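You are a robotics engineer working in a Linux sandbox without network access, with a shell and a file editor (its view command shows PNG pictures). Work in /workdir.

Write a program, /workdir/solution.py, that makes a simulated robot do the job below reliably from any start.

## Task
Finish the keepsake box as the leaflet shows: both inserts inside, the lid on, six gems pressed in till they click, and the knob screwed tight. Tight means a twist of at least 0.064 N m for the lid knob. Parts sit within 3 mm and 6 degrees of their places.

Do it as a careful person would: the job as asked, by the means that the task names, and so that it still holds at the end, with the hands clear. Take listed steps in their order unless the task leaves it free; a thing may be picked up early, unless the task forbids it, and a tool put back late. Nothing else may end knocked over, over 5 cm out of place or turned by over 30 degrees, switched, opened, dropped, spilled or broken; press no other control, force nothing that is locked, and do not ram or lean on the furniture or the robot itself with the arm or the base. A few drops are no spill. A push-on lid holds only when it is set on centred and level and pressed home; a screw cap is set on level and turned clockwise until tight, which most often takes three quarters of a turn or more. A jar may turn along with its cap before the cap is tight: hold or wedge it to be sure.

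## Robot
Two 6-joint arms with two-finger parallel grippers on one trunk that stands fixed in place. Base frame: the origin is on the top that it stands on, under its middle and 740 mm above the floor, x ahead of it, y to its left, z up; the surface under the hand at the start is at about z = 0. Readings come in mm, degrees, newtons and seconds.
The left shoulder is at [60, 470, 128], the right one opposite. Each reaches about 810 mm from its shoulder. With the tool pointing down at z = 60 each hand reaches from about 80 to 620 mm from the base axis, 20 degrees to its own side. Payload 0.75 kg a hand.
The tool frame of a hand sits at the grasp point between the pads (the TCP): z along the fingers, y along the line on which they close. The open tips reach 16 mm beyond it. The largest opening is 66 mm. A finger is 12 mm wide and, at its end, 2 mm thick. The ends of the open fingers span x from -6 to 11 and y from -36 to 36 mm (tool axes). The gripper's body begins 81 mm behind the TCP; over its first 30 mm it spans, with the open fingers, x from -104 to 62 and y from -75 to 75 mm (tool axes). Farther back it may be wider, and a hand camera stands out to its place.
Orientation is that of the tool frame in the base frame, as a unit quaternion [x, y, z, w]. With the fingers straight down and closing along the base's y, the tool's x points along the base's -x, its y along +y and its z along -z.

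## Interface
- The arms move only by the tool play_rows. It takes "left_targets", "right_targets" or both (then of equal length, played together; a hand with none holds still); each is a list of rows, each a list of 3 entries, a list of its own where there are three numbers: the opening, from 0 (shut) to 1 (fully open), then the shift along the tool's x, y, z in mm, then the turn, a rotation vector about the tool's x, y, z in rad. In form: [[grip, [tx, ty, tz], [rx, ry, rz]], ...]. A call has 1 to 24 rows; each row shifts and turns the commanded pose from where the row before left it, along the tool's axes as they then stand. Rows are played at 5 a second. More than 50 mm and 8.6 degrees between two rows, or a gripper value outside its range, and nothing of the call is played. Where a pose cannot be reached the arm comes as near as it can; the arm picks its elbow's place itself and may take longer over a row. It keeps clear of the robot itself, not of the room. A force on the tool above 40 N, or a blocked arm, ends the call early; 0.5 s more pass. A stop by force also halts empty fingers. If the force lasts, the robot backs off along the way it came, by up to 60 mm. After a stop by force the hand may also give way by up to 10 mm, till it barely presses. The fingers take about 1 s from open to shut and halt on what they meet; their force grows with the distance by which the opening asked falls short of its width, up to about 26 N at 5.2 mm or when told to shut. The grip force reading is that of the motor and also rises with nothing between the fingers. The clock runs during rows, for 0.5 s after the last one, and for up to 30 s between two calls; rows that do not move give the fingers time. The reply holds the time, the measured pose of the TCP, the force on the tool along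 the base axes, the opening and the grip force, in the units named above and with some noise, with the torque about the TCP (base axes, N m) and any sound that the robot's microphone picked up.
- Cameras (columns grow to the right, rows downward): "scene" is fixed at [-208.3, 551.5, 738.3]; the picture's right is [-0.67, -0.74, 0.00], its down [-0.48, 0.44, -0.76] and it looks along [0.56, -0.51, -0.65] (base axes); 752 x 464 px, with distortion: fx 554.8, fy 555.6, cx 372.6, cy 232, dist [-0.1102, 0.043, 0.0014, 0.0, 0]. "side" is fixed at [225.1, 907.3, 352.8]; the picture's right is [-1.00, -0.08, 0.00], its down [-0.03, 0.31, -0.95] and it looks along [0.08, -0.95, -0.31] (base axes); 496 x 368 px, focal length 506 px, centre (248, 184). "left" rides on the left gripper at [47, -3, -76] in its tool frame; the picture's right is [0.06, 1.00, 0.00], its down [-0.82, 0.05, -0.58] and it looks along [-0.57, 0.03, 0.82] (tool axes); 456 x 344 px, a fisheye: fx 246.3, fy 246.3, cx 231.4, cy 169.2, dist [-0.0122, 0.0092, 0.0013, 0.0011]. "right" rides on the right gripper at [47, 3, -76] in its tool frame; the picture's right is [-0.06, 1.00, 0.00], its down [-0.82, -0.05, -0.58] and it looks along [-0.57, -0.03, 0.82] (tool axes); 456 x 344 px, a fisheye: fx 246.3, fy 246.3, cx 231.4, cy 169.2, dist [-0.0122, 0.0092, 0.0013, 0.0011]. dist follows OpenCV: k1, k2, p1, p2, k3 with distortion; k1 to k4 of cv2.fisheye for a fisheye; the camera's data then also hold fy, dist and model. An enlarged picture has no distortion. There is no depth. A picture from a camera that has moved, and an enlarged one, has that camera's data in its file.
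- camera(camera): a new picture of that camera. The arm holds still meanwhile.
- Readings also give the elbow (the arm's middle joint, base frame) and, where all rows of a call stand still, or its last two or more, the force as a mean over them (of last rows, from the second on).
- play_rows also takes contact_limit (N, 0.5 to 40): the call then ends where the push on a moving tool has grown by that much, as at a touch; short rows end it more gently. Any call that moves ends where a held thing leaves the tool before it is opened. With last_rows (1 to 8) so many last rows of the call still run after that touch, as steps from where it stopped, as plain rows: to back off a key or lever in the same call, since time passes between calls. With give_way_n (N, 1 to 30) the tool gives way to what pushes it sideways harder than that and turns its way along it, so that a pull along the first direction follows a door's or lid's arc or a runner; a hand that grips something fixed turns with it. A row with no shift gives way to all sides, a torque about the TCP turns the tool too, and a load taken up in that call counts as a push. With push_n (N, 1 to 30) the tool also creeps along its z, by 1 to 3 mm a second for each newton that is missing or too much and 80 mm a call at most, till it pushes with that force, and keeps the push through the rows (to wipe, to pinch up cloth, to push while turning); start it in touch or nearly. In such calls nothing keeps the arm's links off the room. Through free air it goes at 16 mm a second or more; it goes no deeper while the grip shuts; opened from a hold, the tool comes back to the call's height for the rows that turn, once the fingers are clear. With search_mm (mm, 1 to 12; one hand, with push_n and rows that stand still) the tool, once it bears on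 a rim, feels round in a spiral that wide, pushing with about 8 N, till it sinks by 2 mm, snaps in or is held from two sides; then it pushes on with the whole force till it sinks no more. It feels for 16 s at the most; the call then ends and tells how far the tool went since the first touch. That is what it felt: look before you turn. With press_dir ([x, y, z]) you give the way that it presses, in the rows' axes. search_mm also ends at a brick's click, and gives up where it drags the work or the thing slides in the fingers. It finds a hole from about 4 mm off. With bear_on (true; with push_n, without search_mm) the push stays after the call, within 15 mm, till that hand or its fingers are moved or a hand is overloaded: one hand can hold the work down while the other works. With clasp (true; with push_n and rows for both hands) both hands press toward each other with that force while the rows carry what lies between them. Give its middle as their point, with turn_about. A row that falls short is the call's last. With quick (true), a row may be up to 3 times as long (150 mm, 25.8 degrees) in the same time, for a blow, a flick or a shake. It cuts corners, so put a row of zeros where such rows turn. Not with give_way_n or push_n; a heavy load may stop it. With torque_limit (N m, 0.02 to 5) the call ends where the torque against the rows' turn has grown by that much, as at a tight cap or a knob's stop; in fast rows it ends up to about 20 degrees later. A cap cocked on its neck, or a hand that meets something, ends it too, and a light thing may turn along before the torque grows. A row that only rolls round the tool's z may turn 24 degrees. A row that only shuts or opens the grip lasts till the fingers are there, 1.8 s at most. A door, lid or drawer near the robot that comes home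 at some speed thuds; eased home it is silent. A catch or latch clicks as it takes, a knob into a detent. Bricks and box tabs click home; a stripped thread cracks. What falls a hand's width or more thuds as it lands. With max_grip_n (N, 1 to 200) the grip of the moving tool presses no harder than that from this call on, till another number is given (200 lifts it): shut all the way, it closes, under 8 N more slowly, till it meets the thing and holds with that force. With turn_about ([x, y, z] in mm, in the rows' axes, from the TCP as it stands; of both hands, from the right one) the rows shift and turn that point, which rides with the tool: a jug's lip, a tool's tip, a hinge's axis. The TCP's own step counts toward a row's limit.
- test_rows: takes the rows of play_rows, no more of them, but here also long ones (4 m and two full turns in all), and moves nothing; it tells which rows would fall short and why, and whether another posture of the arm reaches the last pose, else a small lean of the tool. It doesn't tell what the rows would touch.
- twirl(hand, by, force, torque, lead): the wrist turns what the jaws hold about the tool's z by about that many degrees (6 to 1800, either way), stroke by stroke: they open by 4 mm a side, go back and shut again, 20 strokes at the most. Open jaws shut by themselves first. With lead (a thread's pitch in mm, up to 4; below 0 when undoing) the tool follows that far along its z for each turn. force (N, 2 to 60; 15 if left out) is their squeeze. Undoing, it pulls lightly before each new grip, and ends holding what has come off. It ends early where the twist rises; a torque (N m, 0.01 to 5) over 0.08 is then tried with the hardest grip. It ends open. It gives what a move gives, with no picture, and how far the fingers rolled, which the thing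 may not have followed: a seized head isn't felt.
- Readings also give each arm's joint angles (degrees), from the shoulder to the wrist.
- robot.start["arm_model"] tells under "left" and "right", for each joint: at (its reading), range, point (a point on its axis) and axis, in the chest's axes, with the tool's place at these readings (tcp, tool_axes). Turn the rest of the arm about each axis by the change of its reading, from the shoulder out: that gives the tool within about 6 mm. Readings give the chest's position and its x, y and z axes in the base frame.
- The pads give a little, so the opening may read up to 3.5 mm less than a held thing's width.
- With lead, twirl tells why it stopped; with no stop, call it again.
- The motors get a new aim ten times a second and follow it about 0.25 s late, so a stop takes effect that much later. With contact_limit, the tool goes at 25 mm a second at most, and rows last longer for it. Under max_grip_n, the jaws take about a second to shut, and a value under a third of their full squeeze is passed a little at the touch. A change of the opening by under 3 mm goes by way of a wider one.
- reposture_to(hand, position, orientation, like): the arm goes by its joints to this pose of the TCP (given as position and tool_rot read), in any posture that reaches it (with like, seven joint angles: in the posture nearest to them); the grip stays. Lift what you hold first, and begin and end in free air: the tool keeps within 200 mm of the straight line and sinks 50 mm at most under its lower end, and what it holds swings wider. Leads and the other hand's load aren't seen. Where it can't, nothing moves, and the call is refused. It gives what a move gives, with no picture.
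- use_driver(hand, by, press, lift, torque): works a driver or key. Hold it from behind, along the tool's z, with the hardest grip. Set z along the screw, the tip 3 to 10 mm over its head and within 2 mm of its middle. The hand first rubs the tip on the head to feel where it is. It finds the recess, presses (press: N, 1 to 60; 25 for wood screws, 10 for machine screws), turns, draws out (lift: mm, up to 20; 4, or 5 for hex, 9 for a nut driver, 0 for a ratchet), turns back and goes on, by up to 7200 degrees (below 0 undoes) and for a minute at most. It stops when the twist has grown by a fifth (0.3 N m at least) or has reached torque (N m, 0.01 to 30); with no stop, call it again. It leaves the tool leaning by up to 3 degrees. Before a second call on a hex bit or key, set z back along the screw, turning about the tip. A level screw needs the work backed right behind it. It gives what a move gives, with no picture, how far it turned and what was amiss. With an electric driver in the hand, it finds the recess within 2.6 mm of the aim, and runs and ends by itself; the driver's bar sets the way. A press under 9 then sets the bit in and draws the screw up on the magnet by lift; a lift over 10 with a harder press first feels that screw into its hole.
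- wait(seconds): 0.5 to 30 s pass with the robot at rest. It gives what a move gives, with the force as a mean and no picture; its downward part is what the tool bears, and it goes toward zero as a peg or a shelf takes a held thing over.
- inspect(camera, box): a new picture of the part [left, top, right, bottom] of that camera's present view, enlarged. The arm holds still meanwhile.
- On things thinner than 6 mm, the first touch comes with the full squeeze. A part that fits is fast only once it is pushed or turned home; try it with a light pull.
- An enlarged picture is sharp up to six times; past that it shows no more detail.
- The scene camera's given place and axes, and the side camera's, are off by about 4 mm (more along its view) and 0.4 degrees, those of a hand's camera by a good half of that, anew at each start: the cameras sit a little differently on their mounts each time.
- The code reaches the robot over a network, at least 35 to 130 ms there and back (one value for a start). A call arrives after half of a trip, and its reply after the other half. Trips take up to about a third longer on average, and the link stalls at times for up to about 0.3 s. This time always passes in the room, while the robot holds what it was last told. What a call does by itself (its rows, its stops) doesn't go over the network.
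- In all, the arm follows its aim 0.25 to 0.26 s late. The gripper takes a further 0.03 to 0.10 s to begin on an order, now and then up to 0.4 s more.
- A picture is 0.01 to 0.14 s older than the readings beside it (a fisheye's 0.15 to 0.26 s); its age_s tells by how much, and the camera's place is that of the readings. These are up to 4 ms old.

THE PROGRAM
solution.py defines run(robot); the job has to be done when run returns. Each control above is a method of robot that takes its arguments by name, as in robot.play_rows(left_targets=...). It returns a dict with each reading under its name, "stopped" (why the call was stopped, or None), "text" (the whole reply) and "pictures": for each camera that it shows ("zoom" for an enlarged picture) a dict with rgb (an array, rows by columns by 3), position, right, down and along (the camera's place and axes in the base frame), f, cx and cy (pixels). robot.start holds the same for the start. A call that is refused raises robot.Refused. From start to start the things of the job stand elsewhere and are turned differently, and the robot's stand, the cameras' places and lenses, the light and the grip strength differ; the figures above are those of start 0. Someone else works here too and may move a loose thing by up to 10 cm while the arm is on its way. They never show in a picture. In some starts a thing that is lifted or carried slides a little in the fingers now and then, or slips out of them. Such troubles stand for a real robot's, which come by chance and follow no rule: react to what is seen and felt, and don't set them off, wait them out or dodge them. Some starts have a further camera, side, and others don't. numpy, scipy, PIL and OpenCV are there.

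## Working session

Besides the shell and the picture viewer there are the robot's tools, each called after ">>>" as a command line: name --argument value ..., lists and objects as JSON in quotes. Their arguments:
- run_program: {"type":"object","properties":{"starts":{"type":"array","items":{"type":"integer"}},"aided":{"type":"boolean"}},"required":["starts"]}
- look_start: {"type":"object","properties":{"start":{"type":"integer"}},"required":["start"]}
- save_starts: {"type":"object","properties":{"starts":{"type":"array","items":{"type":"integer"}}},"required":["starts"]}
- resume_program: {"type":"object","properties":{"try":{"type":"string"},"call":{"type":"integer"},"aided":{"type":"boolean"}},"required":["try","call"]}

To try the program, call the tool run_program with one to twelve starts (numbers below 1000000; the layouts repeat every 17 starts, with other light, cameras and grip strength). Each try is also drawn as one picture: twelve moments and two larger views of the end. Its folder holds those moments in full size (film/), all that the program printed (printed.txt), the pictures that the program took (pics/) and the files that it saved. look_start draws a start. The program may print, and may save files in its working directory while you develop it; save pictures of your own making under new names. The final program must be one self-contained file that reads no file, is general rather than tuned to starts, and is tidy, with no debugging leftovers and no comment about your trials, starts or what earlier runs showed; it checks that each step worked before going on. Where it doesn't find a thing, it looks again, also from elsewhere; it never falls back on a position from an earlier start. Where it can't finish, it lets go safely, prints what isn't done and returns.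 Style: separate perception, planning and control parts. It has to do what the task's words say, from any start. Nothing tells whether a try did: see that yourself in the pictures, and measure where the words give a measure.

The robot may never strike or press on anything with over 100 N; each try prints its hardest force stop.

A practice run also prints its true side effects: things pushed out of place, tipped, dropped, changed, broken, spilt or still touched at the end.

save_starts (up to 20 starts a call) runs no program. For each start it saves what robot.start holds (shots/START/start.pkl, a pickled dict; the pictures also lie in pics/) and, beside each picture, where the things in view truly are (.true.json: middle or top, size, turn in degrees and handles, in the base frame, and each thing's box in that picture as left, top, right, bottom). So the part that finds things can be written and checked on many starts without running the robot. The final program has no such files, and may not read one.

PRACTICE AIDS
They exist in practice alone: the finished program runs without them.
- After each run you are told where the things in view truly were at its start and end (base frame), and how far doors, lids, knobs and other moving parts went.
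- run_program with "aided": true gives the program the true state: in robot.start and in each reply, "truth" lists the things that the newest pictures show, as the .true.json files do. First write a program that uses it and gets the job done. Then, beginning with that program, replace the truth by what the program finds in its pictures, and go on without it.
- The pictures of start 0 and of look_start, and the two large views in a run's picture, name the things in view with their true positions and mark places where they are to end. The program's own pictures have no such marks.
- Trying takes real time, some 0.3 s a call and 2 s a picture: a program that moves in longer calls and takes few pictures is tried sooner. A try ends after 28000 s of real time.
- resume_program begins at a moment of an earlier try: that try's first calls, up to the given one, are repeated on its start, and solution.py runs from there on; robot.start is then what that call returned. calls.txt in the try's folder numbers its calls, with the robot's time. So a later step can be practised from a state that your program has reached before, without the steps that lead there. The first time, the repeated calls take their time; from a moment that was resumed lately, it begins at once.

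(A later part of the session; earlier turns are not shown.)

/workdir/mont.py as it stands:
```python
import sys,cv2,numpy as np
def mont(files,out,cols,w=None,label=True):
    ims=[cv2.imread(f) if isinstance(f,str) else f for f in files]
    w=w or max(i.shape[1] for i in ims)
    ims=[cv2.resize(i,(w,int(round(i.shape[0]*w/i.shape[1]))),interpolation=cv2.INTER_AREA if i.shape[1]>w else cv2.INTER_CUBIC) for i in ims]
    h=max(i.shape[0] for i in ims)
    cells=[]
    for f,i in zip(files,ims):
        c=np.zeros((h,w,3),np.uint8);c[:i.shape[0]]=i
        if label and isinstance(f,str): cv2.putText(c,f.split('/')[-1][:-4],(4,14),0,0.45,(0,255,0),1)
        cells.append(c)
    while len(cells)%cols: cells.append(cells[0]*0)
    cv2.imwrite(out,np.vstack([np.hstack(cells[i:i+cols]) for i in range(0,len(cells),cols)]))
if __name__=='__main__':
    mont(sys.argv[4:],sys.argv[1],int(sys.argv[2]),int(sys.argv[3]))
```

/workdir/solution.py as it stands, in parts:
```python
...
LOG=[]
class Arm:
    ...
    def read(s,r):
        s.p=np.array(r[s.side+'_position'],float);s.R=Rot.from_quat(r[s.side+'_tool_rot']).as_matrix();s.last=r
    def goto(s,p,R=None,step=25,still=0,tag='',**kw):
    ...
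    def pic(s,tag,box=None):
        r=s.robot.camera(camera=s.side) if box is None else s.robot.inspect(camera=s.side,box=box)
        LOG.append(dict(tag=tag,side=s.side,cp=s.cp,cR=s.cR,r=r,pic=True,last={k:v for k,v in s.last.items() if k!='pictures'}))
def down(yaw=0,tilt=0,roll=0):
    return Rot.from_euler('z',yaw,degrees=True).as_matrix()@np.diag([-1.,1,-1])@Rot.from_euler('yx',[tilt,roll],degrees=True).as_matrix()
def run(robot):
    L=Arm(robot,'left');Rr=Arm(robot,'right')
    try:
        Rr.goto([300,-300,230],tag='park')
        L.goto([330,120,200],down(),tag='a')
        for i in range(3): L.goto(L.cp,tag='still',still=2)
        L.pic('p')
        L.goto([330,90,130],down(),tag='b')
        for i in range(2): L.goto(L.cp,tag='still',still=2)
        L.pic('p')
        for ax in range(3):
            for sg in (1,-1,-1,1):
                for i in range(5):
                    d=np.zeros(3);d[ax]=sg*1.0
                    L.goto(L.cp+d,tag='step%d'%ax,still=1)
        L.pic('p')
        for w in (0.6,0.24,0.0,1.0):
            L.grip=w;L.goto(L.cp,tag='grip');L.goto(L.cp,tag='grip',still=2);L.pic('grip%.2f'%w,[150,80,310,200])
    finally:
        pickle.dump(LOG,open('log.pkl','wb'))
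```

>>> run_program --starts '[0]' --aided true

```text
start 0: the program ran to its end; ended at 81 s after 83 calls; force stops 0; side effects: none; picture: runs/004_start0/film.png
truly, at the start (base frame, mm): ring insert middle [264.0, 269.0, 20.0], turned -128.0 degrees; earring insert middle [213.0, -136.0, 19.0], turned 92.0 degrees; keepsake box lid middle [393.0, 331.0, 20.0], turned 109.0 degrees; oval gem middle [527.0, -204.0, 6.0], turned -135.0 degrees; oval gem middle [295.0, -22.0, 14.0], turned 38.0 degrees; square gem middle [210.0, -290.0, 14.0], turned -93.0 degrees; square gem middle [474.0, -224.0, 14.0], turned -24.0 degrees; round gem middle [229.0, 3.0, 14.0], turned -153.0 degrees; round gem middle [330.0, -104.0, 14.0], turned -132.0 degrees; lid knob middle [334.0, -393.0, 14.0], turned -29.0 degrees; yellow oval gem middle [320.0, -173.0, 14.0], turned -70.0 degrees; keepsake box middle [370.0, 37.0, 28.0], turned -90.0 degrees; red square gem middle [265.0, -228.0, 14.0], turned -70.0 degrees; keepsake box project board middle [350.0, 37.0, 4.0], turned -90.0 degrees; keepsake box leaflet middle [600.0, 37.0, 133.0], turned -90.0 degrees
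truly, at the end (base frame, mm): ring insert middle [264.0, 269.0, 20.0], turned -128.0 degrees; earring insert middle [213.0, -136.0, 19.0], turned 92.0 degrees; keepsake box lid middle [393.0, 331.0, 20.0], turned 109.0 degrees; oval gem middle [527.0, -204.0, 6.0], turned -135.0 degrees; oval gem middle [295.0, -22.0, 14.0], turned 38.0 degrees; square gem middle [210.0, -290.0, 14.0], turned -93.0 degrees; square gem middle [474.0, -224.0, 14.0], turned -24.0 degrees; round gem middle [229.0, 3.0, 14.0], turned -153.0 degrees; round gem middle [330.0, -104.0, 14.0], turned -132.0 degrees; lid knob middle [334.0, -393.0, 14.0], turned -29.0 degrees; keepsake box middle [370.0, 37.0, 28.0], turned -90.0 degrees; keepsake box project board middle [350.0, 37.0, 4.0], turned -90.0 degrees; red square gem middle [265.0, -228.0, 14.0], turned -70.0 degrees; yellow oval gem middle [320.0, -173.0, 14.0], turned -70.0 degrees; keepsake box leaflet middle [600.0, 37.0, 133.0], turned -90.0 degrees
```

```bash
cd /workdir && python3 -c "
import pickle,numpy as np
from scipy.spatial.transform import Rotation as Rot
np.set_printoptions(precision=1,suppress=True)
L=pickle.load(open('runs/004_start0/log.pkl','rb'))
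import cv2
ims=[]
for e in L:
    r=e['r'];s=e['side']
    if e.get('pic'):
        print('pic',e['tag'],list(r.keys()))
        for k,p in r['pictures'].items(): ims.append(p['rgb'][:,:,::-1])
        continue
    R=Rot.from_quat(r[s+'_tool_rot']).as_matrix()
    print(e['tag'],r['time'],e['cp'],np.array(r[s+'_position'])-e['cp'],np.degrees(Rot.from_matrix(R@e['cR'].T).as_rotvec()),r[s+'_wrist_force'],r[s+'_grip_width'] if e['tag']=='grip' else '')
from mont import mont
mont(ims[:2]+ims[3:],'v/a.png',3,456)
"
```

```text
park 2.4 [ 300. -300.  230.] [0.7 1.8 0.2] [ 0.7  0.3 -0.1] [6.8, 5.3, 4.4] 
a 3.8 [330. 120. 200.] [ 0.4  4.6 -0.9] [0.5 0.5 0. ] [-6.8, 9.3, -4.4] 
still 4.9 [330. 120. 200.] [ 0.9  3.8 -0.3] [0.2 0.3 0. ] [-7.0, 10.4, -3.7] 
still 6.1 [330. 120. 200.] [ 1.   3.5 -0.2] [0.2 0.3 0. ] [-6.4, 9.6, -4.2] 
still 7.4 [330. 120. 200.] [ 1.   3.3 -0.1] [0.2 0.3 0. ] [-4.5, 8.2, -2.9] 
pic p ['stopped', 'text', 'taken', 'truth', 'pictures']
b 8.9 [330.  90. 130.] [2.5 0.2 5. ] [-0.2 -0.2  0.1] [2.1, -1.6, 3.6] 
still 10.0 [330.  90. 130.] [2.5 0.1 4.5] [-0.2 -0.2  0.1] [0.6, -0.8, 3.5] 
still 11.2 [330.  90. 130.] [2.3 0.  4.2] [-0.2 -0.2  0.1] [1.3, 0.4, 3.6] 
pic p ['stopped', 'text', 'taken', 'truth', 'pictures']
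step0 12.3 [331.  90. 130.] [1.2 0.1 3.9] [-0.2 -0.2  0.1] [0.6, -1.6, 2.4] 
step0 13.2 [332.  90. 130.] [0.4 0.2 2.9] [-0.1 -0.1  0.1] [-2.0, 3.6, 0.9] 
step0 14.2 [333.  90. 130.] [-0.7 -0.1  2. ] [ 0.  -0.1  0.1] [-4.9, 6.1, -1.2] 
step0 15.2 [334.  90. 130.] [-2.3  0.8  1.2] [0.3 0.1 0.1] [-7.5, 10.2, -2.9] 
step0 16.2 [335.  90. 130.] [-3.1  0.7  0.8] [0.3 0.2 0.1] [-7.8, 8.1, -1.3] 
step0 17.2 [334.  90. 130.] [-2.1  0.6  0.1] [0.3 0.2 0.1] [-8.0, 9.7, -1.9] 
step0 18.1 [333.  90. 130.] [-1.   0.5  0.2] [0.3 0.2 0.1] [-4.4, 4.4, -0.5] 
step0 19.1 [332.  90. 130.] [ 0.6 -0.2  0.1] [0.2 0.  0.1] [1.3, -1.8, 2.1] 
step0 20.1 [331.  90. 130.] [ 1.6 -0.1  0. ] [0.2 0.1 0.1] [3.0, -4.9, 2.5] 
step0 21.1 [330.  90. 130.] [ 2.2  0.5 -0.9] [0.3 0.1 0.1] [5.5, -6.6, 1.7] 
step0 22.1 [329.  90. 130.] [ 2.8  0.7 -1.3] [0.5 0.2 0.1] [7.6, -6.8, 2.2] 
step0 23.2 [328.  90. 130.] [ 2.6  0.  -1.7] [0.5 0.2 0.1] [6.8, -7.9, 2.2] 
step0 24.2 [327.  90. 130.] [ 3.2  0.1 -2. ] [0.5 0.2 0.1] [6.8, -7.8, 2.2] 
step0 25.2 [326.  90. 130.] [ 3.9  0.5 -2.9] [0.5 0.3 0.1] [7.7, -9.1, 1.6] 
step0 26.2 [325.  90. 130.] [ 3.2  0.1 -3.3] [0.6 0.3 0.1] [7.5, -9.9, 1.8] 
step0 27.2 [326.  90. 130.] [ 2.1  0.1 -3.4] [0.6 0.3 0.1] [7.9, -8.8, 2.1] 
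step0 28.1 [327.  90. 130.] [ 1.   0.1 -3.3] [0.6 0.3 0.1] [3.4, -3.4, -0.7] 
step0 29.1 [328.  90. 130.] [ 0.   0.1 -3.2] [0.6 0.3 0.1] [0.2, -0.3, -1.8] 
step0 30.1 [329.  90. 130.] [-1.   0.  -3.2] [0.6 0.3 0.1] [0.2, -2.1, -0.7] 
step0 31.1 [330.  90. 130.] [-2.2  0.4 -3. ] [0.7 0.3 0.1] [-3.2, 3.9, -3.7] 
step1 32.0 [330.  91. 130.] [-2.1 -0.6 -2.9] [0.7 0.3 0.1] [-0.2, -0.6, -0.7] 
step1 33.0 [330.  92. 130.] [-1.9 -1.8 -2.9] [0.6 0.3 0.1] [3.2, -4.9, 1.0] 
step1 34.0 [330.  93. 130.] [-1.7 -2.8 -3.1] [0.6 0.3 0. ] [5.3, -9.8, 1.9] 
step1 35.0 [330.  94. 130.] [-1.  -2.3 -4.6] [0.7 0.3 0. ] [6.4, -11.7, 1.2] 
step1 36.0 [330.  95. 130.] [-1.7 -2.4 -6.4] [0.8 0.5 0. ] [7.6, -12.5, 0.6] 
step1 36.9 [330.  94. 130.] [-1.7 -1.3 -6.4] [0.8 0.5 0. ] [6.9, -9.1, 0.3] 
step1 37.9 [330.  93. 130.] [-1.7 -0.2 -6.2] [0.8 0.3 0. ] [2.3, -3.0, -1.7] 
step1 38.9 [330.  92. 130.] [-1.8  0.9 -5.9] [0.9 0.5 0. ] [-3.5, 5.3, -4.3] 
step1 39.9 [330.  91. 130.] [-1.7  1.8 -5.6] [0.9 0.5 0. ] [-3.0, 4.7, -4.0] 
step1 40.9 [330.  90. 130.] [-0.9  1.9 -3. ] [0.7 0.5 0. ] [-4.6, 5.8, -3.9] 
step1 41.8 [330.  89. 130.] [ 0.2  1.5 -0.5] [0.3 0.2 0. ] [-7.5, 10.5, -3.1] 
step1 42.8 [330.  88. 130.] [0.2 1.8 0.7] [0.3 0.1 0. ] [-7.7, 11.5, -3.2] 
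step1 43.8 [330.  87. 130.] [0.3 2.6 0.6] [0.3 0.1 0. ] [-5.5, 9.3, -1.4] 
step1 44.8 [330.  86. 130.] [ 0.7  3.  -0.4] [0.3 0.1 0. ] [-7.1, 10.8, -2.8] 
step1 45.8 [330.  85. 130.] [ 1.4  3.1 -0.6] [0.3 0.1 0.1] [-7.1, 11.2, -3.2] 
step1 46.7 [330.  86. 130.] [ 1.3  2.  -0.5] [0.3 0.1 0.1] [-4.0, 6.5, -2.0] 
step1 47.7 [330.  87. 130.] [ 1.3  0.9 -0.5] [0.3 0.1 0.1] [-3.8, 6.5, -1.9] 
step1 48.7 [330.  88. 130.] [ 1.3 -0.1 -0.5] [0.3 0.1 0.1] [1.4, -1.5, 1.1] 
step1 49.7 [330.  89. 130.] [ 1.3 -1.1 -0.5] [0.3 0.1 0.1] [2.3, -2.4, 1.0] 
step1 50.7 [330.  90. 130.] [ 1.1 -1.9 -1.4] [0.3 0.1 0.1] [5.3, -8.4, 2.1] 
step2 51.6 [330.  90. 131.] [ 1.  -1.7 -2.5] [0.3 0.1 0.1] [4.6, -6.3, 0.0] 
step2 52.6 [330.  90. 132.] [ 1.  -1.7 -3.5] [0.3 0.2 0.1] [4.1, -5.5, 0.3] 
step2 53.6 [330.  90. 133.] [ 0.5 -0.8 -4.1] [0.7 0.3 0.1] [2.6, -3.6, -2.4] 
step2 54.6 [330.  90. 134.] [ 0.5 -0.8 -5. ] [0.7 0.3 0.1] [1.9, -4.4, -1.6] 
step2 55.6 [330.  90. 135.] [ 0.2 -0.3 -5.9] [0.8 0.5 0.1] [2.3, -2.3, -1.8] 
step2 56.5 [330.  90. 134.] [ 0.2 -0.3 -4.8] [0.8 0.5 0.1] [2.0, -1.8, -1.4] 
step2 57.5 [330.  90. 133.] [ 0.3 -0.4 -3.7] [0.7 0.3 0.1] [2.7, -2.6, -0.6] 
step2 58.5 [330.  90. 132.] [ 1.  -1.3 -2.6] [0.5 0.2 0.1] [6.0, -7.5, 2.2] 
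step2 59.5 [330.  90. 131.] [ 0.9 -1.3 -1.7] [0.5 0.2 0.1] [5.1, -7.9, 1.8] 
step2 60.5 [330.  90. 130.] [ 0.9 -1.5 -1. ] [0.3 0.1 0.1] [3.6, -4.8, 1.7] 
step2 61.4 [330.  90. 129.] [ 0.9 -1.3 -1. ] [0.3 0.1 0.1] [4.5, -7.4, 2.8] 
step2 62.4 [330.  90. 128.] [ 1.  -1.5 -0.1] [0.3 0.  0.1] [3.0, -4.6, 2.5] 
step2 63.4 [330.  90. 127.] [ 1.  -1.4  0.8] [0.3 0.1 0.1] [3.1, -4.5, 1.9] 
step2 64.4 [330.  90. 126.] [ 1.3 -1.8  1.7] [0.2 0.  0.1] [2.9, -4.6, 2.8] 
step2 65.4 [330.  90. 125.] [ 1.2 -2.   1.5] [ 0.2 -0.1  0.1] [3.4, -5.2, 3.0] 
step2 66.3 [330.  90. 126.] [ 1.1 -1.9  0.4] [0.2 0.  0.1] [2.9, -4.1, 1.3] 
step2 67.3 [330.  90. 127.] [ 0.9 -1.6 -0.7] [0.3 0.  0.1] [2.3, -2.4, 0.2] 
step2 68.3 [330.  90. 128.] [ 0.6 -0.9 -1.6] [0.3 0.1 0.1] [2.4, -3.7, -0.8] 
step2 69.3 [330.  90. 129.] [ 0.3 -0.3 -2.5] [0.5 0.2 0.1] [-0.4, -0.5, -1.6] 
step2 70.3 [330.  90. 130.] [ 0.1  0.  -3.5] [0.6 0.3 0.1] [2.1, -2.0, -1.7] 
pic p ['stopped', 'text', 'taken', 'truth', 'pictures']
grip 71.5 [330.  90. 130.] [ 0.5 -0.6 -3.4] [0.3 0.1 0.1] [3.3, -4.8, 0.5] 40.0
grip 72.7 [330.  90. 130.] [ 0.5 -0.5 -3.3] [0.3 0.1 0.1] [3.9, -4.7, -0.7] 40.0
pic grip0.60 ['stopped', 'text', '2.61 times; it has an f, cx and cy of its own', 'truth', 'pictures']
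grip 74.0 [330.  90. 130.] [ 0.  -0.3 -3.2] [0.5 0.3 0.1] [0.3, -1.8, -1.4] 16.1
grip 75.1 [330.  90. 130.] [ 0.  -0.3 -3.1] [0.5 0.3 0.1] [1.3, -0.7, -1.6] 16.1
pic grip0.24 ['stopped', 'text', '2.61 times; it has an f, cx and cy of its own', 'truth', 'pictures']
grip 76.2 [330.  90. 130.] [ 0.4 -0.8 -3.1] [0.3 0.2 0.1] [4.2, -6.8, -0.6] 0.0
grip 77.4 [330.  90. 130.] [ 0.4 -0.8 -3. ] [0.3 0.2 0.1] [3.1, -6.1, 0.9] 0.0
pic grip0.00 ['stopped', 'text', '2.61 times; it has an f, cx and cy of its own', 'truth', 'pictures']
grip 79.5 [330.  90. 130.] [ 1.  -1.4 -3.3] [0.2 0.  0.1] [3.9, -5.2, 2.3] 66.0
grip 80.6 [330.  90. 130.] [ 1.  -1.4 -3.3] [0.2 0.  0.1] [2.6, -4.9, 1.7] 66.0
pic grip1.00 ['stopped', 'text', '2.61 times; it has an f, cx and cy of its own', 'truth', 'pictures']
```

View /workdir/v/a.png

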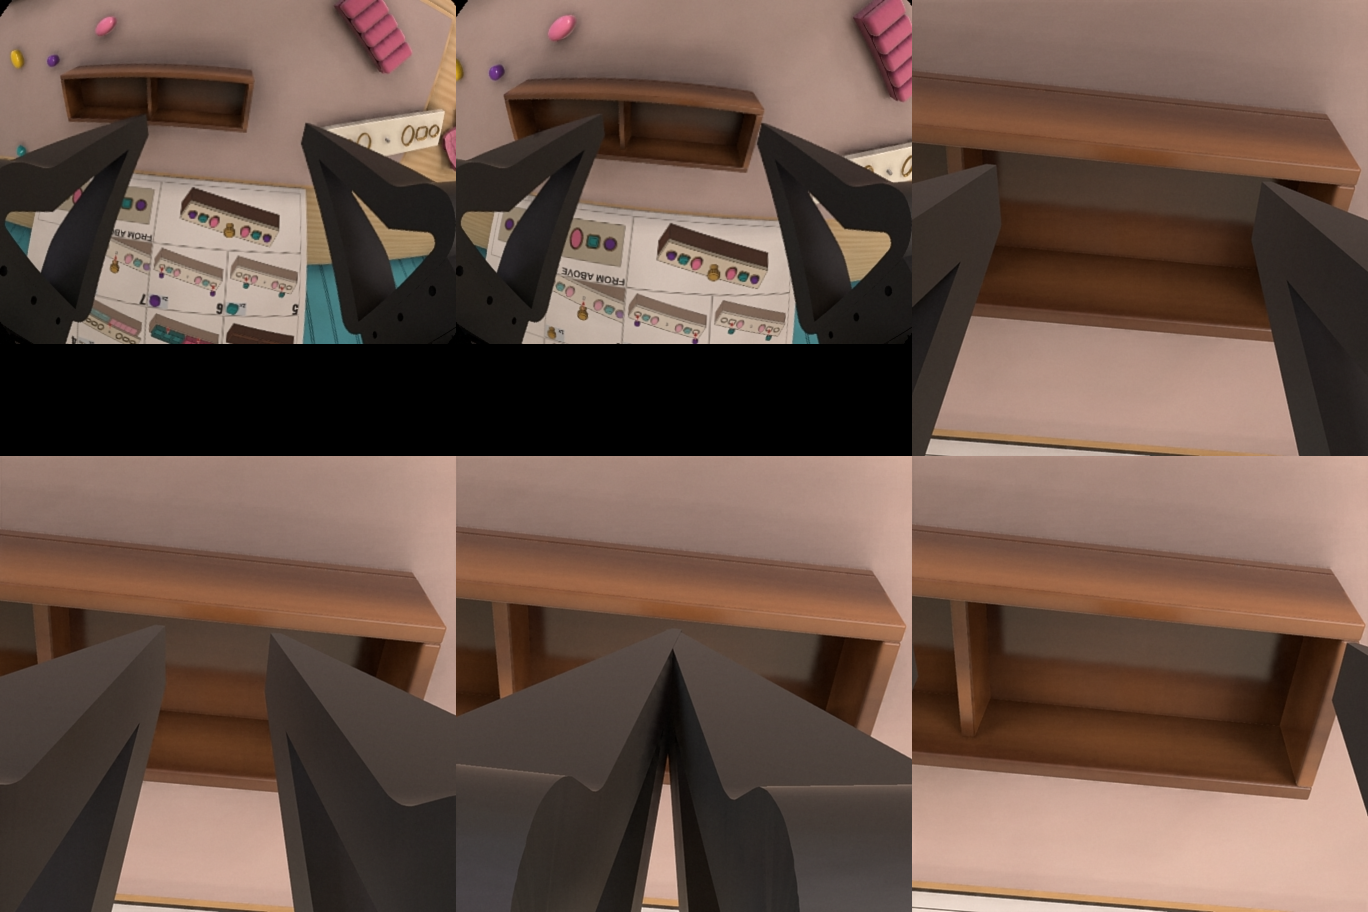

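```bash
cd /workdir
python3 - <<'EOF'
src=open('/workdir/solution.py').read()
head=src[:src.index('def run(robot)')]
head+='''
def fish(p,X):
    d=np.atleast_2d(np.array(X,float))-p['position']
    x,y,z=d@p['right'],d@p['down'],d@p['along']
    r=np.hypot(x,y);t=np.arctan2(r,z);k=p['dist']
    td=t*(1+k[0]*t**2+k[1]*t**4+k[2]*t**6+k[3]*t**8)
    return np.c_[p['f']*td*x/r+p['cx'],p['f']*td*y/r+p['cy']]
def zoomon(A,X,tag,pad=20):
    p0=dict(A.robot.start['pictures'][A.side])
    R0=Rot.from_quat(A.robot.start[A.side+'_tool_rot']).as_matrix();t0=np.array(A.robot.start[A.side+'_position'])
    Xs=(np.array(X,float)-A.p)@A.R@R0.T+t0
    uv=fish(p0,Xs)
    b=[max(0,uv[:,0].min()-pad),max(0,uv[:,1].min()-pad),min(456,uv[:,0].max()+pad),min(344,uv[:,1].max()+pad)]
    try: A.pic(tag,[int(x) for x in b])
    except Exception as e: print(tag,e)
def corners(t):
    c=np.array(t['centre']);s=np.array(t['size'])/2
    R=Rot.from_euler('z',t['yaw'],degrees=True).as_matrix()
    return np.array([c+R@(s*[a,b,d]) for a in(-1,1) for b in (-1,1) for d in (-1,1)])
'''
open('/workdir/exp_head.py','w').write(head)
open('/workdir/solution.py','w').write(head+'''
def run(robot):
    L=Arm(robot,'left');Rr=Arm(robot,'right')
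    T={}
    for t in robot.start['truth']: T.setdefault(t['name'],[]).append(t)
    box=T['keepsake box'][0];B=np.array(box['centre'])
    rng=np.random.default_rng(1)
    try:
        for A,O,sg in ((L,Rr,1),(Rr,L,-1)):
            O.goto([280,-sg*330,250],down(),tag='park')
            for i in range(22):
                # aim the camera at the box from a random place within reach
                for k in range(1000):
                    yaw=rng.choice([0,0,90*-sg,90*-sg,90*sg,45*-sg])+rng.uniform(-15,15);tilt=rng.uniform(-25,25) if i%2 else 0;roll=rng.uniform(-15,15) if i%2 else 0
                    R=down(yaw,tilt,roll)
                    p=B+[rng.uniform(-90,30),rng.uniform(-120,120),rng.uniform(90,170)]
                    w=p-200*R[:,2]-[60,sg*470,128]
                    cam=p+R@[47,0,-76]
                    d=(corners(box)-cam)@R
                    v=d@np.array([[0,-.82,-.57],[1,0,0],[0,-.57,.82]])
                    u=v[:,:2]/v[:,2:]
                    if np.linalg.norm(w)<590 and np.abs(u[:,0]).max()<0.85 and u[:,1].min()>-0.7 and u[:,1].max()<(-0.1 if abs(yaw)<30 else 0.45): break
                else: continue
                A.goto(p,R,tag='m',still=3)
                zoomon(A,corners(box),'box')
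            A.goto([280,sg*200,230],down(),tag='park')
            for n in (['keepsake box lid','ring insert'] if sg>0 else ['earring insert','lid knob','oval gem','square gem','round gem']):
                t=sorted(T[n],key=lambda t:t['centre'][0])[0]
                c=np.array(t['centre'])
                yaw=(t['yaw']+90+90)%180-90
                for k,(tilt,dz,dx) in enumerate([(0,70,10),(-25,60,10),(25,60,20)]):
                    R=down(yaw,tilt)
                    if sg>0 and n.endswith('lid'): dz+=40
                    p=c-R[:,2]*dz-R[:,0]*dx
                    A.goto([p[0],p[1],max(p[2],130)],R,tag='m')
                    A.goto(p,R,tag='m',still=3)
                    zoomon(A,corners(t),n,pad=25)
                A.goto(A.cp+[0,0,70],tag='m')
    finally:
        pickle.dump(LOG,open('log.pkl','wb'))
''')
EOF
```

```text
(no output)
```

>>> run_program --starts '[0]' --aided true

```text
start 0: the program ran to its end; ended at 210 s after 163 calls; force stops 1, the hardest at 42 N; side effects: none; picture: runs/005_start0/film.png
truly, at the start (base frame, mm): ring insert middle [264.0, 269.0, 20.0], turned -128.0 degrees; earring insert middle [213.0, -136.0, 19.0], turned 92.0 degrees; keepsake box lid middle [393.0, 331.0, 20.0], turned 109.0 degrees; oval gem middle [527.0, -204.0, 6.0], turned -135.0 degrees; oval gem middle [295.0, -22.0, 14.0], turned 38.0 degrees; square gem middle [210.0, -290.0, 14.0], turned -93.0 degrees; square gem middle [474.0, -224.0, 14.0], turned -24.0 degrees; round gem middle [229.0, 3.0, 14.0], turned -153.0 degrees; round gem middle [330.0, -104.0, 14.0], turned -132.0 degrees; lid knob middle [334.0, -393.0, 14.0], turned -29.0 degrees; yellow oval gem middle [320.0, -173.0, 14.0], turned -70.0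 degrees; keepsake box middle [370.0, 37.0, 28.0], turned -90.0 degrees; red square gem middle [265.0, -228.0, 14.0], turned -70.0 degrees; keepsake box project board middle [350.0, 37.0, 4.0], turned -90.0 degrees; keepsake box leaflet middle [600.0, 37.0, 133.0], turned -90.0 degrees
truly, at the end (base frame, mm): ring insert middle [264.0, 269.0, 20.0], turned -128.0 degrees; earring insert middle [213.0, -136.0, 19.0], turned 92.0 degrees; keepsake box lid middle [393.0, 331.0, 20.0], turned 109.0 degrees; oval gem middle [527.0, -204.0, 6.0], turned -135.0 degrees; oval gem middle [295.0, -22.0, 14.0], turned 38.0 degrees; square gem middle [264.0, -270.0, 14.0], turned -118.0 degrees; square gem middle [474.0, -224.0, 14.0], turned -24.0 degrees; round gem middle [229.0, 3.0, 14.0], turned -153.0 degrees; round gem middle [330.0, -104.0, 14.0], turned -132.0 degrees; lid knob middle [335.0, -394.0, 14.0], turned -29.0 degrees; yellow oval gem middle [320.0, -173.0, 14.0], turned -70.0 degrees; red square gem middle [265.0, -228.0, 14.0], turned -70.0 degrees; keepsake box middle [370.0, 37.0, 28.0], turned -90.0 degrees; keepsake box project board middle [350.0, 37.0, 4.0], turned -90.0 degrees; keepsake box leaflet middle [600.0, 37.0, 133.0], turned -90.0 degrees
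keepsake box lid -3 is not a number from 0 to 456
ring insert 623 is not a number from 0 to 344
```

```bash
cd /workdir && python3 -c "
import pickle,numpy as np
from scipy.spatial.transform import Rotation as Rot
np.set_printoptions(precision=1,suppress=True)
L=pickle.load(open('runs/005_start0/log.pkl','rb'))
import cv2
ims=[];b=[]
for i,e in enumerate(L):
    r=e['r'];s=e['side']
    if e.get('pic'):
        (b if e['tag']=='box' else ims).append(r['pictures']['zoom']['rgb'][:,:,::-1])
        continue
    R=Rot.from_quat(r[s+'_tool_rot']).as_matrix()
    d=np.array(r[s+'_position'])-e['cp']
    if r['stopped'] or np.linalg.norm(d)>12: print(i,s,e['tag'],r['time'],e['cp'],d,np.degrees(Rot.from_matrix(R@e['cR'].T).as_rotvec()),r[s+'_joint angles'],r['stopped'])
from mont import mont
mont(ims,'v/a.png',5,300);mont(b[:10]+b[22:27],'v/b.png',5,240);print(len(b))
" | head -12
```

```text
39 left m 55.7 [314.8 -25.8 169.1] [ 0.3 22.6 -1.9] [-1.2  2.4 21.7] [64.7, 26.8, 0.0, 65.1, -8.4, 74.0, -175.0] None
41 left m 56.5 [354.7  67.8 198. ] [-39.7 -71.3 -30.8] [-20.3   3.8 131.4] [64.7, 26.8, 0.0, 65.1, -8.4, 73.9, -175.0] None
43 left m 61.0 [330.    5.6 184.2] [ 44.1   8.4 -19.4] [-19.9   4.2 130.1] [65.5, 33.0, 0.0, 58.9, -29.4, 79.1, -61.7] None
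45 left park 63.7 [280. 200. 230.] [  19.3 -285.4  -35.8] [-33.1   8.6 163.4] [72.6, 52.5, 0.0, 15.2, -18.3, 96.7, -125.5] None
46 left m 64.4 [402.5 334.3 130. ] [-110.8 -427.3   55.2] [-31.    3.2 144.9] [73.5, 54.3, 0.0, 13.4, -18.3, 96.8, -124.7] None
47 left m 65.8 [402.5 334.3 130. ] [-110.8 -427.5   55.2] [-31.2   3.4 144.8] [73.5, 54.5, 0.0, 13.1, -18.3, 96.9, -124.7] None
49 left m 66.7 [361.6 320.2 130. ] [ -70.8 -412.8   54.7] [-63.7   1.4 137.3] [73.5, 54.6, 0.0, 12.8, -18.2, 97.2, -124.5] None
50 left m 68.1 [361.6 320.2 114.9] [ -62.6 -416.8   61.8] [-63.9   2.3 137.5] [72.8, 55.6, 0.0, 12.7, -17.7, 95.6, -124.7] None
52 left m 70.4 [450.1 350.7 130. ] [-219.6 -433.6  -11.2] [-63.6   2.2 138. ] [91.6, 40.2, 0.0, 77.7, -80.4, 70.6, -61.4] None
53 left m 71.9 [450.1 350.7 102.2] [-202.8 -436.7   -5.9] [-63.5   1.  137.4] [89.7, 43.1, 0.0, 77.1, -82.0, 68.8, -60.2] None
54 left m 73.2 [450.1 350.7 172.2] [-248.2 -424.   -38.7] [-63.8   0.9 137.6] [95.0, 37.7, 0.0, 79.7, -79.0, 74.1, -62.4] None
55 left m 75.8 [271.9 262.8 130. ] [  89.4 -342.2  127.4] [-64.3   2.7 138.2] [72.5, 39.4, 0.0, 37.5, -39.4, 74.4, -175.0] NoneException ignored on flushing sys.stdout:
BrokenPipeError: [Errno 32] Broken pipe
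```

View /workdir/v/a.png

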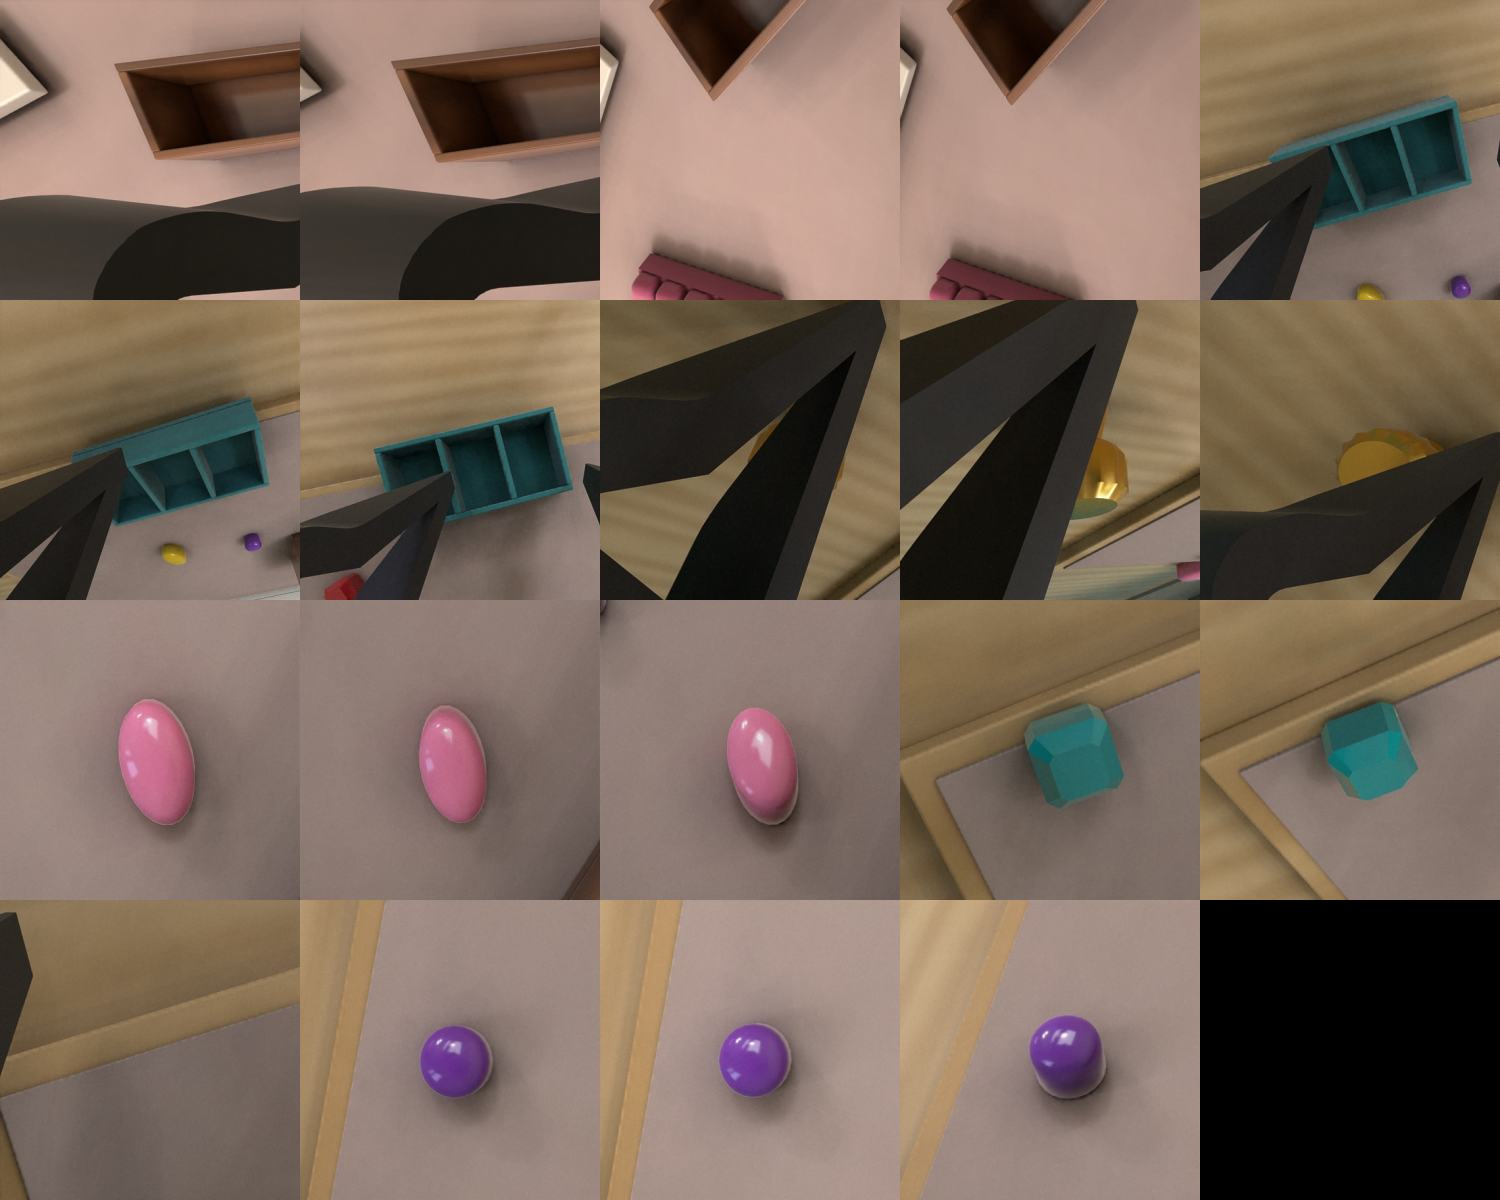

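```bash
mkdir -p /workdir/src && cd /workdir/src && cat > a_geom.py <<'EOF'
import cv2
import numpy as np
from scipy import ndimage
from scipy.spatial import ConvexHull
from scipy.spatial.transform import Rotation

# ======================================================================================
# Geometry: poses are 4x4 matrices, lengths are mm, angles are degrees unless said so
# ======================================================================================

UP = np.array([0.0, 0.0, 1.0])


def pose(rotation=np.eye(3), position=(0, 0, 0)):
    matrix = np.eye(4)
    matrix[:3, :3], matrix[:3, 3] = rotation, position
    return matrix


def shift(x, y, z):
    return pose(position=(x, y, z))


def turn(axis, degrees):
    i, j = {"x": (1, 2), "y": (2, 0), "z": (0, 1)}[axis]
    c, s = np.cos(np.radians(degrees)), np.sin(np.radians(degrees))
    matrix = np.eye(4)
    matrix[i, i], matrix[i, j], matrix[j, i], matrix[j, j] = c, -s, s, c
    return matrix


def inverse(matrix):
    return pose(matrix[:3, :3].T, -matrix[:3, :3].T @ matrix[:3, 3])


def apply(matrix, points):
    return np.asarray(points, float) @ matrix[:3, :3].T + matrix[:3, 3]


def unit(vectors):
    return vectors / np.maximum(np.linalg.norm(vectors, axis=-1, keepdims=True), 1e-9)


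def nudged(matrix, step):
    """The pose shifted by step[:3] and turned about its own origin by step[3:] (rad, outer axes)."""
    return pose(cv2.Rodrigues(np.array(step[3:], float))[0] @ matrix[:3, :3], matrix[:3, 3] + step[:3])


def difference(to, start):
    """The step with which nudged() takes start to the other pose."""
    spin = Rotation.from_matrix(to[:3, :3] @ start[:3, :3].T).as_rotvec()
    return np.r_[to[:3, 3] - start[:3, 3], spin]


def yaw_of(matrix):
    return np.degrees(np.arctan2(matrix[1, 0] - matrix[0, 1], matrix[0, 0] + matrix[1, 1]))


def tilt_of(matrix):
    return np.degrees(np.arccos(np.clip(matrix[2, 2], -1, 1)))


def wrapped(degrees, period=360.0):
    return (degrees + period / 2) % period - period / 2
EOF
cat > b_kin.py <<'EOF'


class Kinematics:
    """One arm: waist, shoulder, elbow, forearm roll, wrist pitch and wrist roll."""

    READINGS = [0, 1, 3, 4, 5, 6]

    def __init__(self, start, side):
        model = start["arm_model"][side]
        points = np.array(model["point"]) + np.array(start["chest position"])
        mirror = -1.0 if side == "left" else 1.0
        self.signs = np.array([mirror, 1, 1, mirror, 1, mirror])
        limits = np.array(model["range"])[self.READINGS] * self.signs[:, None]
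        self.low, self.high = limits.min(axis=1), limits.max(axis=1)
        self.shoulder = np.array([points[1][0], points[1][1], points[1][2]])
        upper = points[3] - points[1]
        self.upper = np.linalg.norm(upper)
        self.crook = np.degrees(np.arccos(upper[2] / self.upper))
        heading = np.radians(mirror * model["at"][0])
        outward = upper[0] * np.cos(heading) + upper[1] * np.sin(heading)
        self.crook = np.degrees(np.arctan2(outward, upper[2])) - model["at"][1]
        self.fore = np.linalg.norm(points[5] - points[3])
        self.hand = np.linalg.norm(np.array(model["tcp"]) - np.array(model["point"][5]))

    def from_readings(self, angles):
        return np.array(angles)[self.READINGS] * self.signs

    def frames(self, q):
        """The frames at the waist, shoulder, elbow, forearm, wrist and TCP."""
        waist = shift(*self.shoulder) @ turn("z", q[0])
        shoulder = waist @ turn("y", q[1] + self.crook - 90)
        elbow = shoulder @ shift(self.upper, 0, 0) @ turn("y", q[2] - self.crook)
        forearm = elbow @ shift(self.fore, 0, 0) @ turn("x", q[3])
        wrist = forearm @ turn("y", q[4])
        tool = wrist @ shift(self.hand, 0, 0) @ turn("y", 90) @ turn("z", q[5])
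        return waist, shoulder, elbow, forearm, wrist, tool

    def tool(self, q):
        return self.frames(q)[-1]

    def jacobian(self, q):
        """Motion of the TCP (mm, rad) for one degree of each joint."""
        frames = self.frames(q)
        axes = np.array([frame[:3, k] for frame, k in zip(frames, (2, 1, 1, 0, 1, 2))])
        arms = frames[-1][:3, 3] - np.array([frame[:3, 3] for frame in frames])
        return np.radians(np.hstack([np.cross(axes, arms), axes])).T

    def solve(self, tool, near=None):
        """Joint angles for a tool pose (elbow up), or None if it is out of reach."""
        wrist = tool[:3, 3] - self.hand * tool[:3, 2] - self.shoulder
        span = np.linalg.norm(wrist)
        bend = (span ** 2 - self.upper ** 2 - self.fore ** 2) / (2 * self.upper * self.fore)
        if abs(bend) >= 1:
            return None
        bend = np.arccos(bend)
        rise = np.arcsin(wrist[2] / span) + np.arctan2(self.fore * np.sin(bend),
                                                       self.upper + self.fore * np.cos(bend))
        q = np.zeros(6)
        q[:3] = np.degrees([np.arctan2(wrist[1], wrist[0]), np.pi / 2 - rise, bend]) + [0, -self.crook, self.crook]
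        forearm = turn("z", q[0]) @ turn("y", q[1] + q[2] - 90)
        local = forearm[:3, :3].T @ tool[:3, :3] @ turn("y", -90)[:3, :3]
        q[3:] = np.degrees([np.arctan2(local[1, 0], -local[2, 0]), np.arccos(np.clip(local[0, 0], -1, 1)),
                            np.arctan2(local[0, 1], local[0, 2])])
        if near is not None:
            q[5] = near[5] + wrapped(q[5] - near[5])
        return q

    def room(self, q):
        """Degrees left to the nearest joint limit."""
        return min((q - self.low).min(), (self.high - q).min())
EOF
cat > ../dev.py <<'EOF'
import glob,sys,pickle,json,os
for _f in sorted(glob.glob('/workdir/src/[a-y]_*.py')):
    exec(compile(open(_f).read(),_f,'exec'),globals())
np.set_printoptions(precision=2,suppress=True,linewidth=170)
def start(s): return pickle.load(open(f'/workdir/shots/{s}/start.pkl','rb'))
def readpose(r,s): return pose(Rotation.from_quat(r[s+'_tool_rot']).as_matrix(),r[s+'_position'])
from mont import mont
EOF
cd .. && cat > t1.py <<'EOF'
from dev import *
st=start(0)
K={s:Kinematics(st,s) for s in('left','right')}
for s,k in K.items(): print(k.shoulder,k.upper,k.crook,k.fore,k.hand,k.low,k.high)
L=pickle.load(open('runs/005_start0/log.pkl','rb'))
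for i,e in enumerate(L):
    if e.get('pic') or (i>36 and i<64): continue
    r=e['r'];s=e['side'];k=K[s]
    q=k.from_readings(r[s+'_joint angles']);T=readpose(r,s)
    qs=k.solve(T);qc=k.solve(pose(e['cR'],e['cp']))
    if i%6==1: print(s,q,qs-q,'cmd err',qs-qc)
EOF
python3 t1.py
```

```text
[ 59.9 470.1 128.1] 305.86645778836225 11.23037014614454 300.0096165125378 199.74526277236214 [-175. -104.    2. -175. -105. -175.] [175.  70. 178. 175. 126. 175.]
[  59.9 -469.9  128.1] 305.8496853030913 11.226827091739398 300.0297818550685 199.75372336955326 [-175. -104.    2. -175. -105. -175.] [175.  70. 178. 175. 126. 175.]
left [-53.5   9.6  93.3   0.1  76.6  22.5] [ 0.02  0.06  0.03 -0.06 -0.17  0.04] cmd err [ 0.41 -0.43 -0.15  0.04 -0.01 -0.05]
left [-62.   18.7  80.   14.2  73.2 -59.2] [ 0.02  0.02 -0.05  0.06  0.   -0.16] cmd err [ 0.34 -0.27  0.73 -0.1  -0.28  0.11]
left [-51.9  11.2  92.1  -0.   76.1  41.1] [ 0.01 -0.01 -0.07 -0.05 -0.02 -0.06] cmd err [-0.23 -0.48  0.02 -0.05 -0.23 -0.46]
left [-62.9  20.6  81.7  15.   82.3 -30.6] [-0.01  0.1  -0.09 -0.03  0.02 -0.03] cmd err [ 0.1  -0.25  0.32  0.16  0.06  0.21]
left [-49.   22.3  79.2   0.1  79.2  32.9] [ 0.03 -0.06 -0.   -0.07 -0.06  0.01] cmd err [-0.36  0.58  0.2   0.03 -0.2  -0.33]
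left [-63.8  13.7  86.9  16.   79.9 -27.7] [-0.02  0.07  0.01  0.02 -0.04 -0.  ] cmd err [ 0.18  0.54  0.93 -0.09 -0.14  0.09]
right [ 63.2  29.6  70.4 -15.1  76.9 -33.5] [-0.03  0.03 -0.05  0.06 -0.02 -0.04] cmd err [-0.16  1.07 -0.57 -0.    0.3   0.06]
right [63.8 36.6 50.7 -0.4 93.  28.7] [-0.02  0.05 -0.07 -0.08  0.05 -0.11] cmd err [ 0.01  0.26 -0.69 -0.48  0.76 -0.32]
right [ 57.2  38.8  46.6   0.   96.8 -28.2] [-0.06  0.02 -0.06  0.1   0.07 -0.03] cmd err [-0.05 -0.49  0.64 -0.1  -0.04 -0.5 ]
right [56.8 29.6 64.3 -0.2 86.4 -2. ] [ 0.01  0.05 -0.07 -0.    0.08  0.01] cmd err [ 0.28  0.04 -0.31 -0.2   0.64 -0.28]
right [ 64.2  23.6  74.1  -5.8  83.3 -24. ] [ 0.03 -0.01  0.13  0.02 -0.11  0.02] cmd err [-4.28 -1.44  4.87 10.25 -5.04  6.42]
right [ 55.1  24.9  67.7   9.8  86.  -11.5] [ 0.02 -0.05  0.02  0.02 -0.02 -0.02] cmd err [-5.25 -3.92 11.12  9.82 -8.65  4.5 ]
right [ 65.6  25.1  68.4 -10.2  75.9  85.9] [ 0.01 -0.01  0.11 -0.16 -0.06  0.11] cmd err [-4.58 -1.34  4.1   8.55 -3.95  6.56]
right [ 46.5  -4.9 102.9  10.4  82.1  54.5] [ 0.03 -0.01  0.   -0.03 -0.11  0.02] cmd err [-4.28 -2.75 10.68 10.37 -7.94  3.72]
right [ 15.6  -6.2 140.7  12.4  50.7 -43.4] [-0.05  0.04 -0.01  0.04 -0.07 -0.05] cmd err [-1.52 -0.78 15.62 12.44 -9.68  0.48]
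right [ 27.5  12.7 120.3  -0.9  71.2 -25.2] [-0.04  0.04  0.06 -0.   -0.16  0.06] cmd err [-1.86 -1.86 12.18 12.16 -8.11  1.58]
right [ 63.8  36.8  58.3  -3.5  90.3 125.9] [-0.05 -0.07  0.07 -0.08 -0.04 -0.03] cmd err [ -8.08  -8.62  16.49  17.86 -15.93   5.63]
right [38.1 19.8 92.7 47.5 69.7 83.1] [-0.01  0.14 -0.11  0.02  0.1   0.02] cmd err [ -9.79  -3.88  13.4   21.86  -4.26 -10.24]
right [ 60.9  22.1  79.6  17.9  69.6 129.4] [ 0.06 -0.07  0.05 -0.09  0.03  0.1 ] cmd err [-8.52 -8.63  6.4  17.81 -6.47 -2.98]
right [ 44.5  18.4 117.2  87.5  55.5  57. ] [-0.04 -0.01 -0.08 -0.16  0.02  0.23] cmd err [-13.21  -2.53  18.9   59.44   4.54 -47.54]
```

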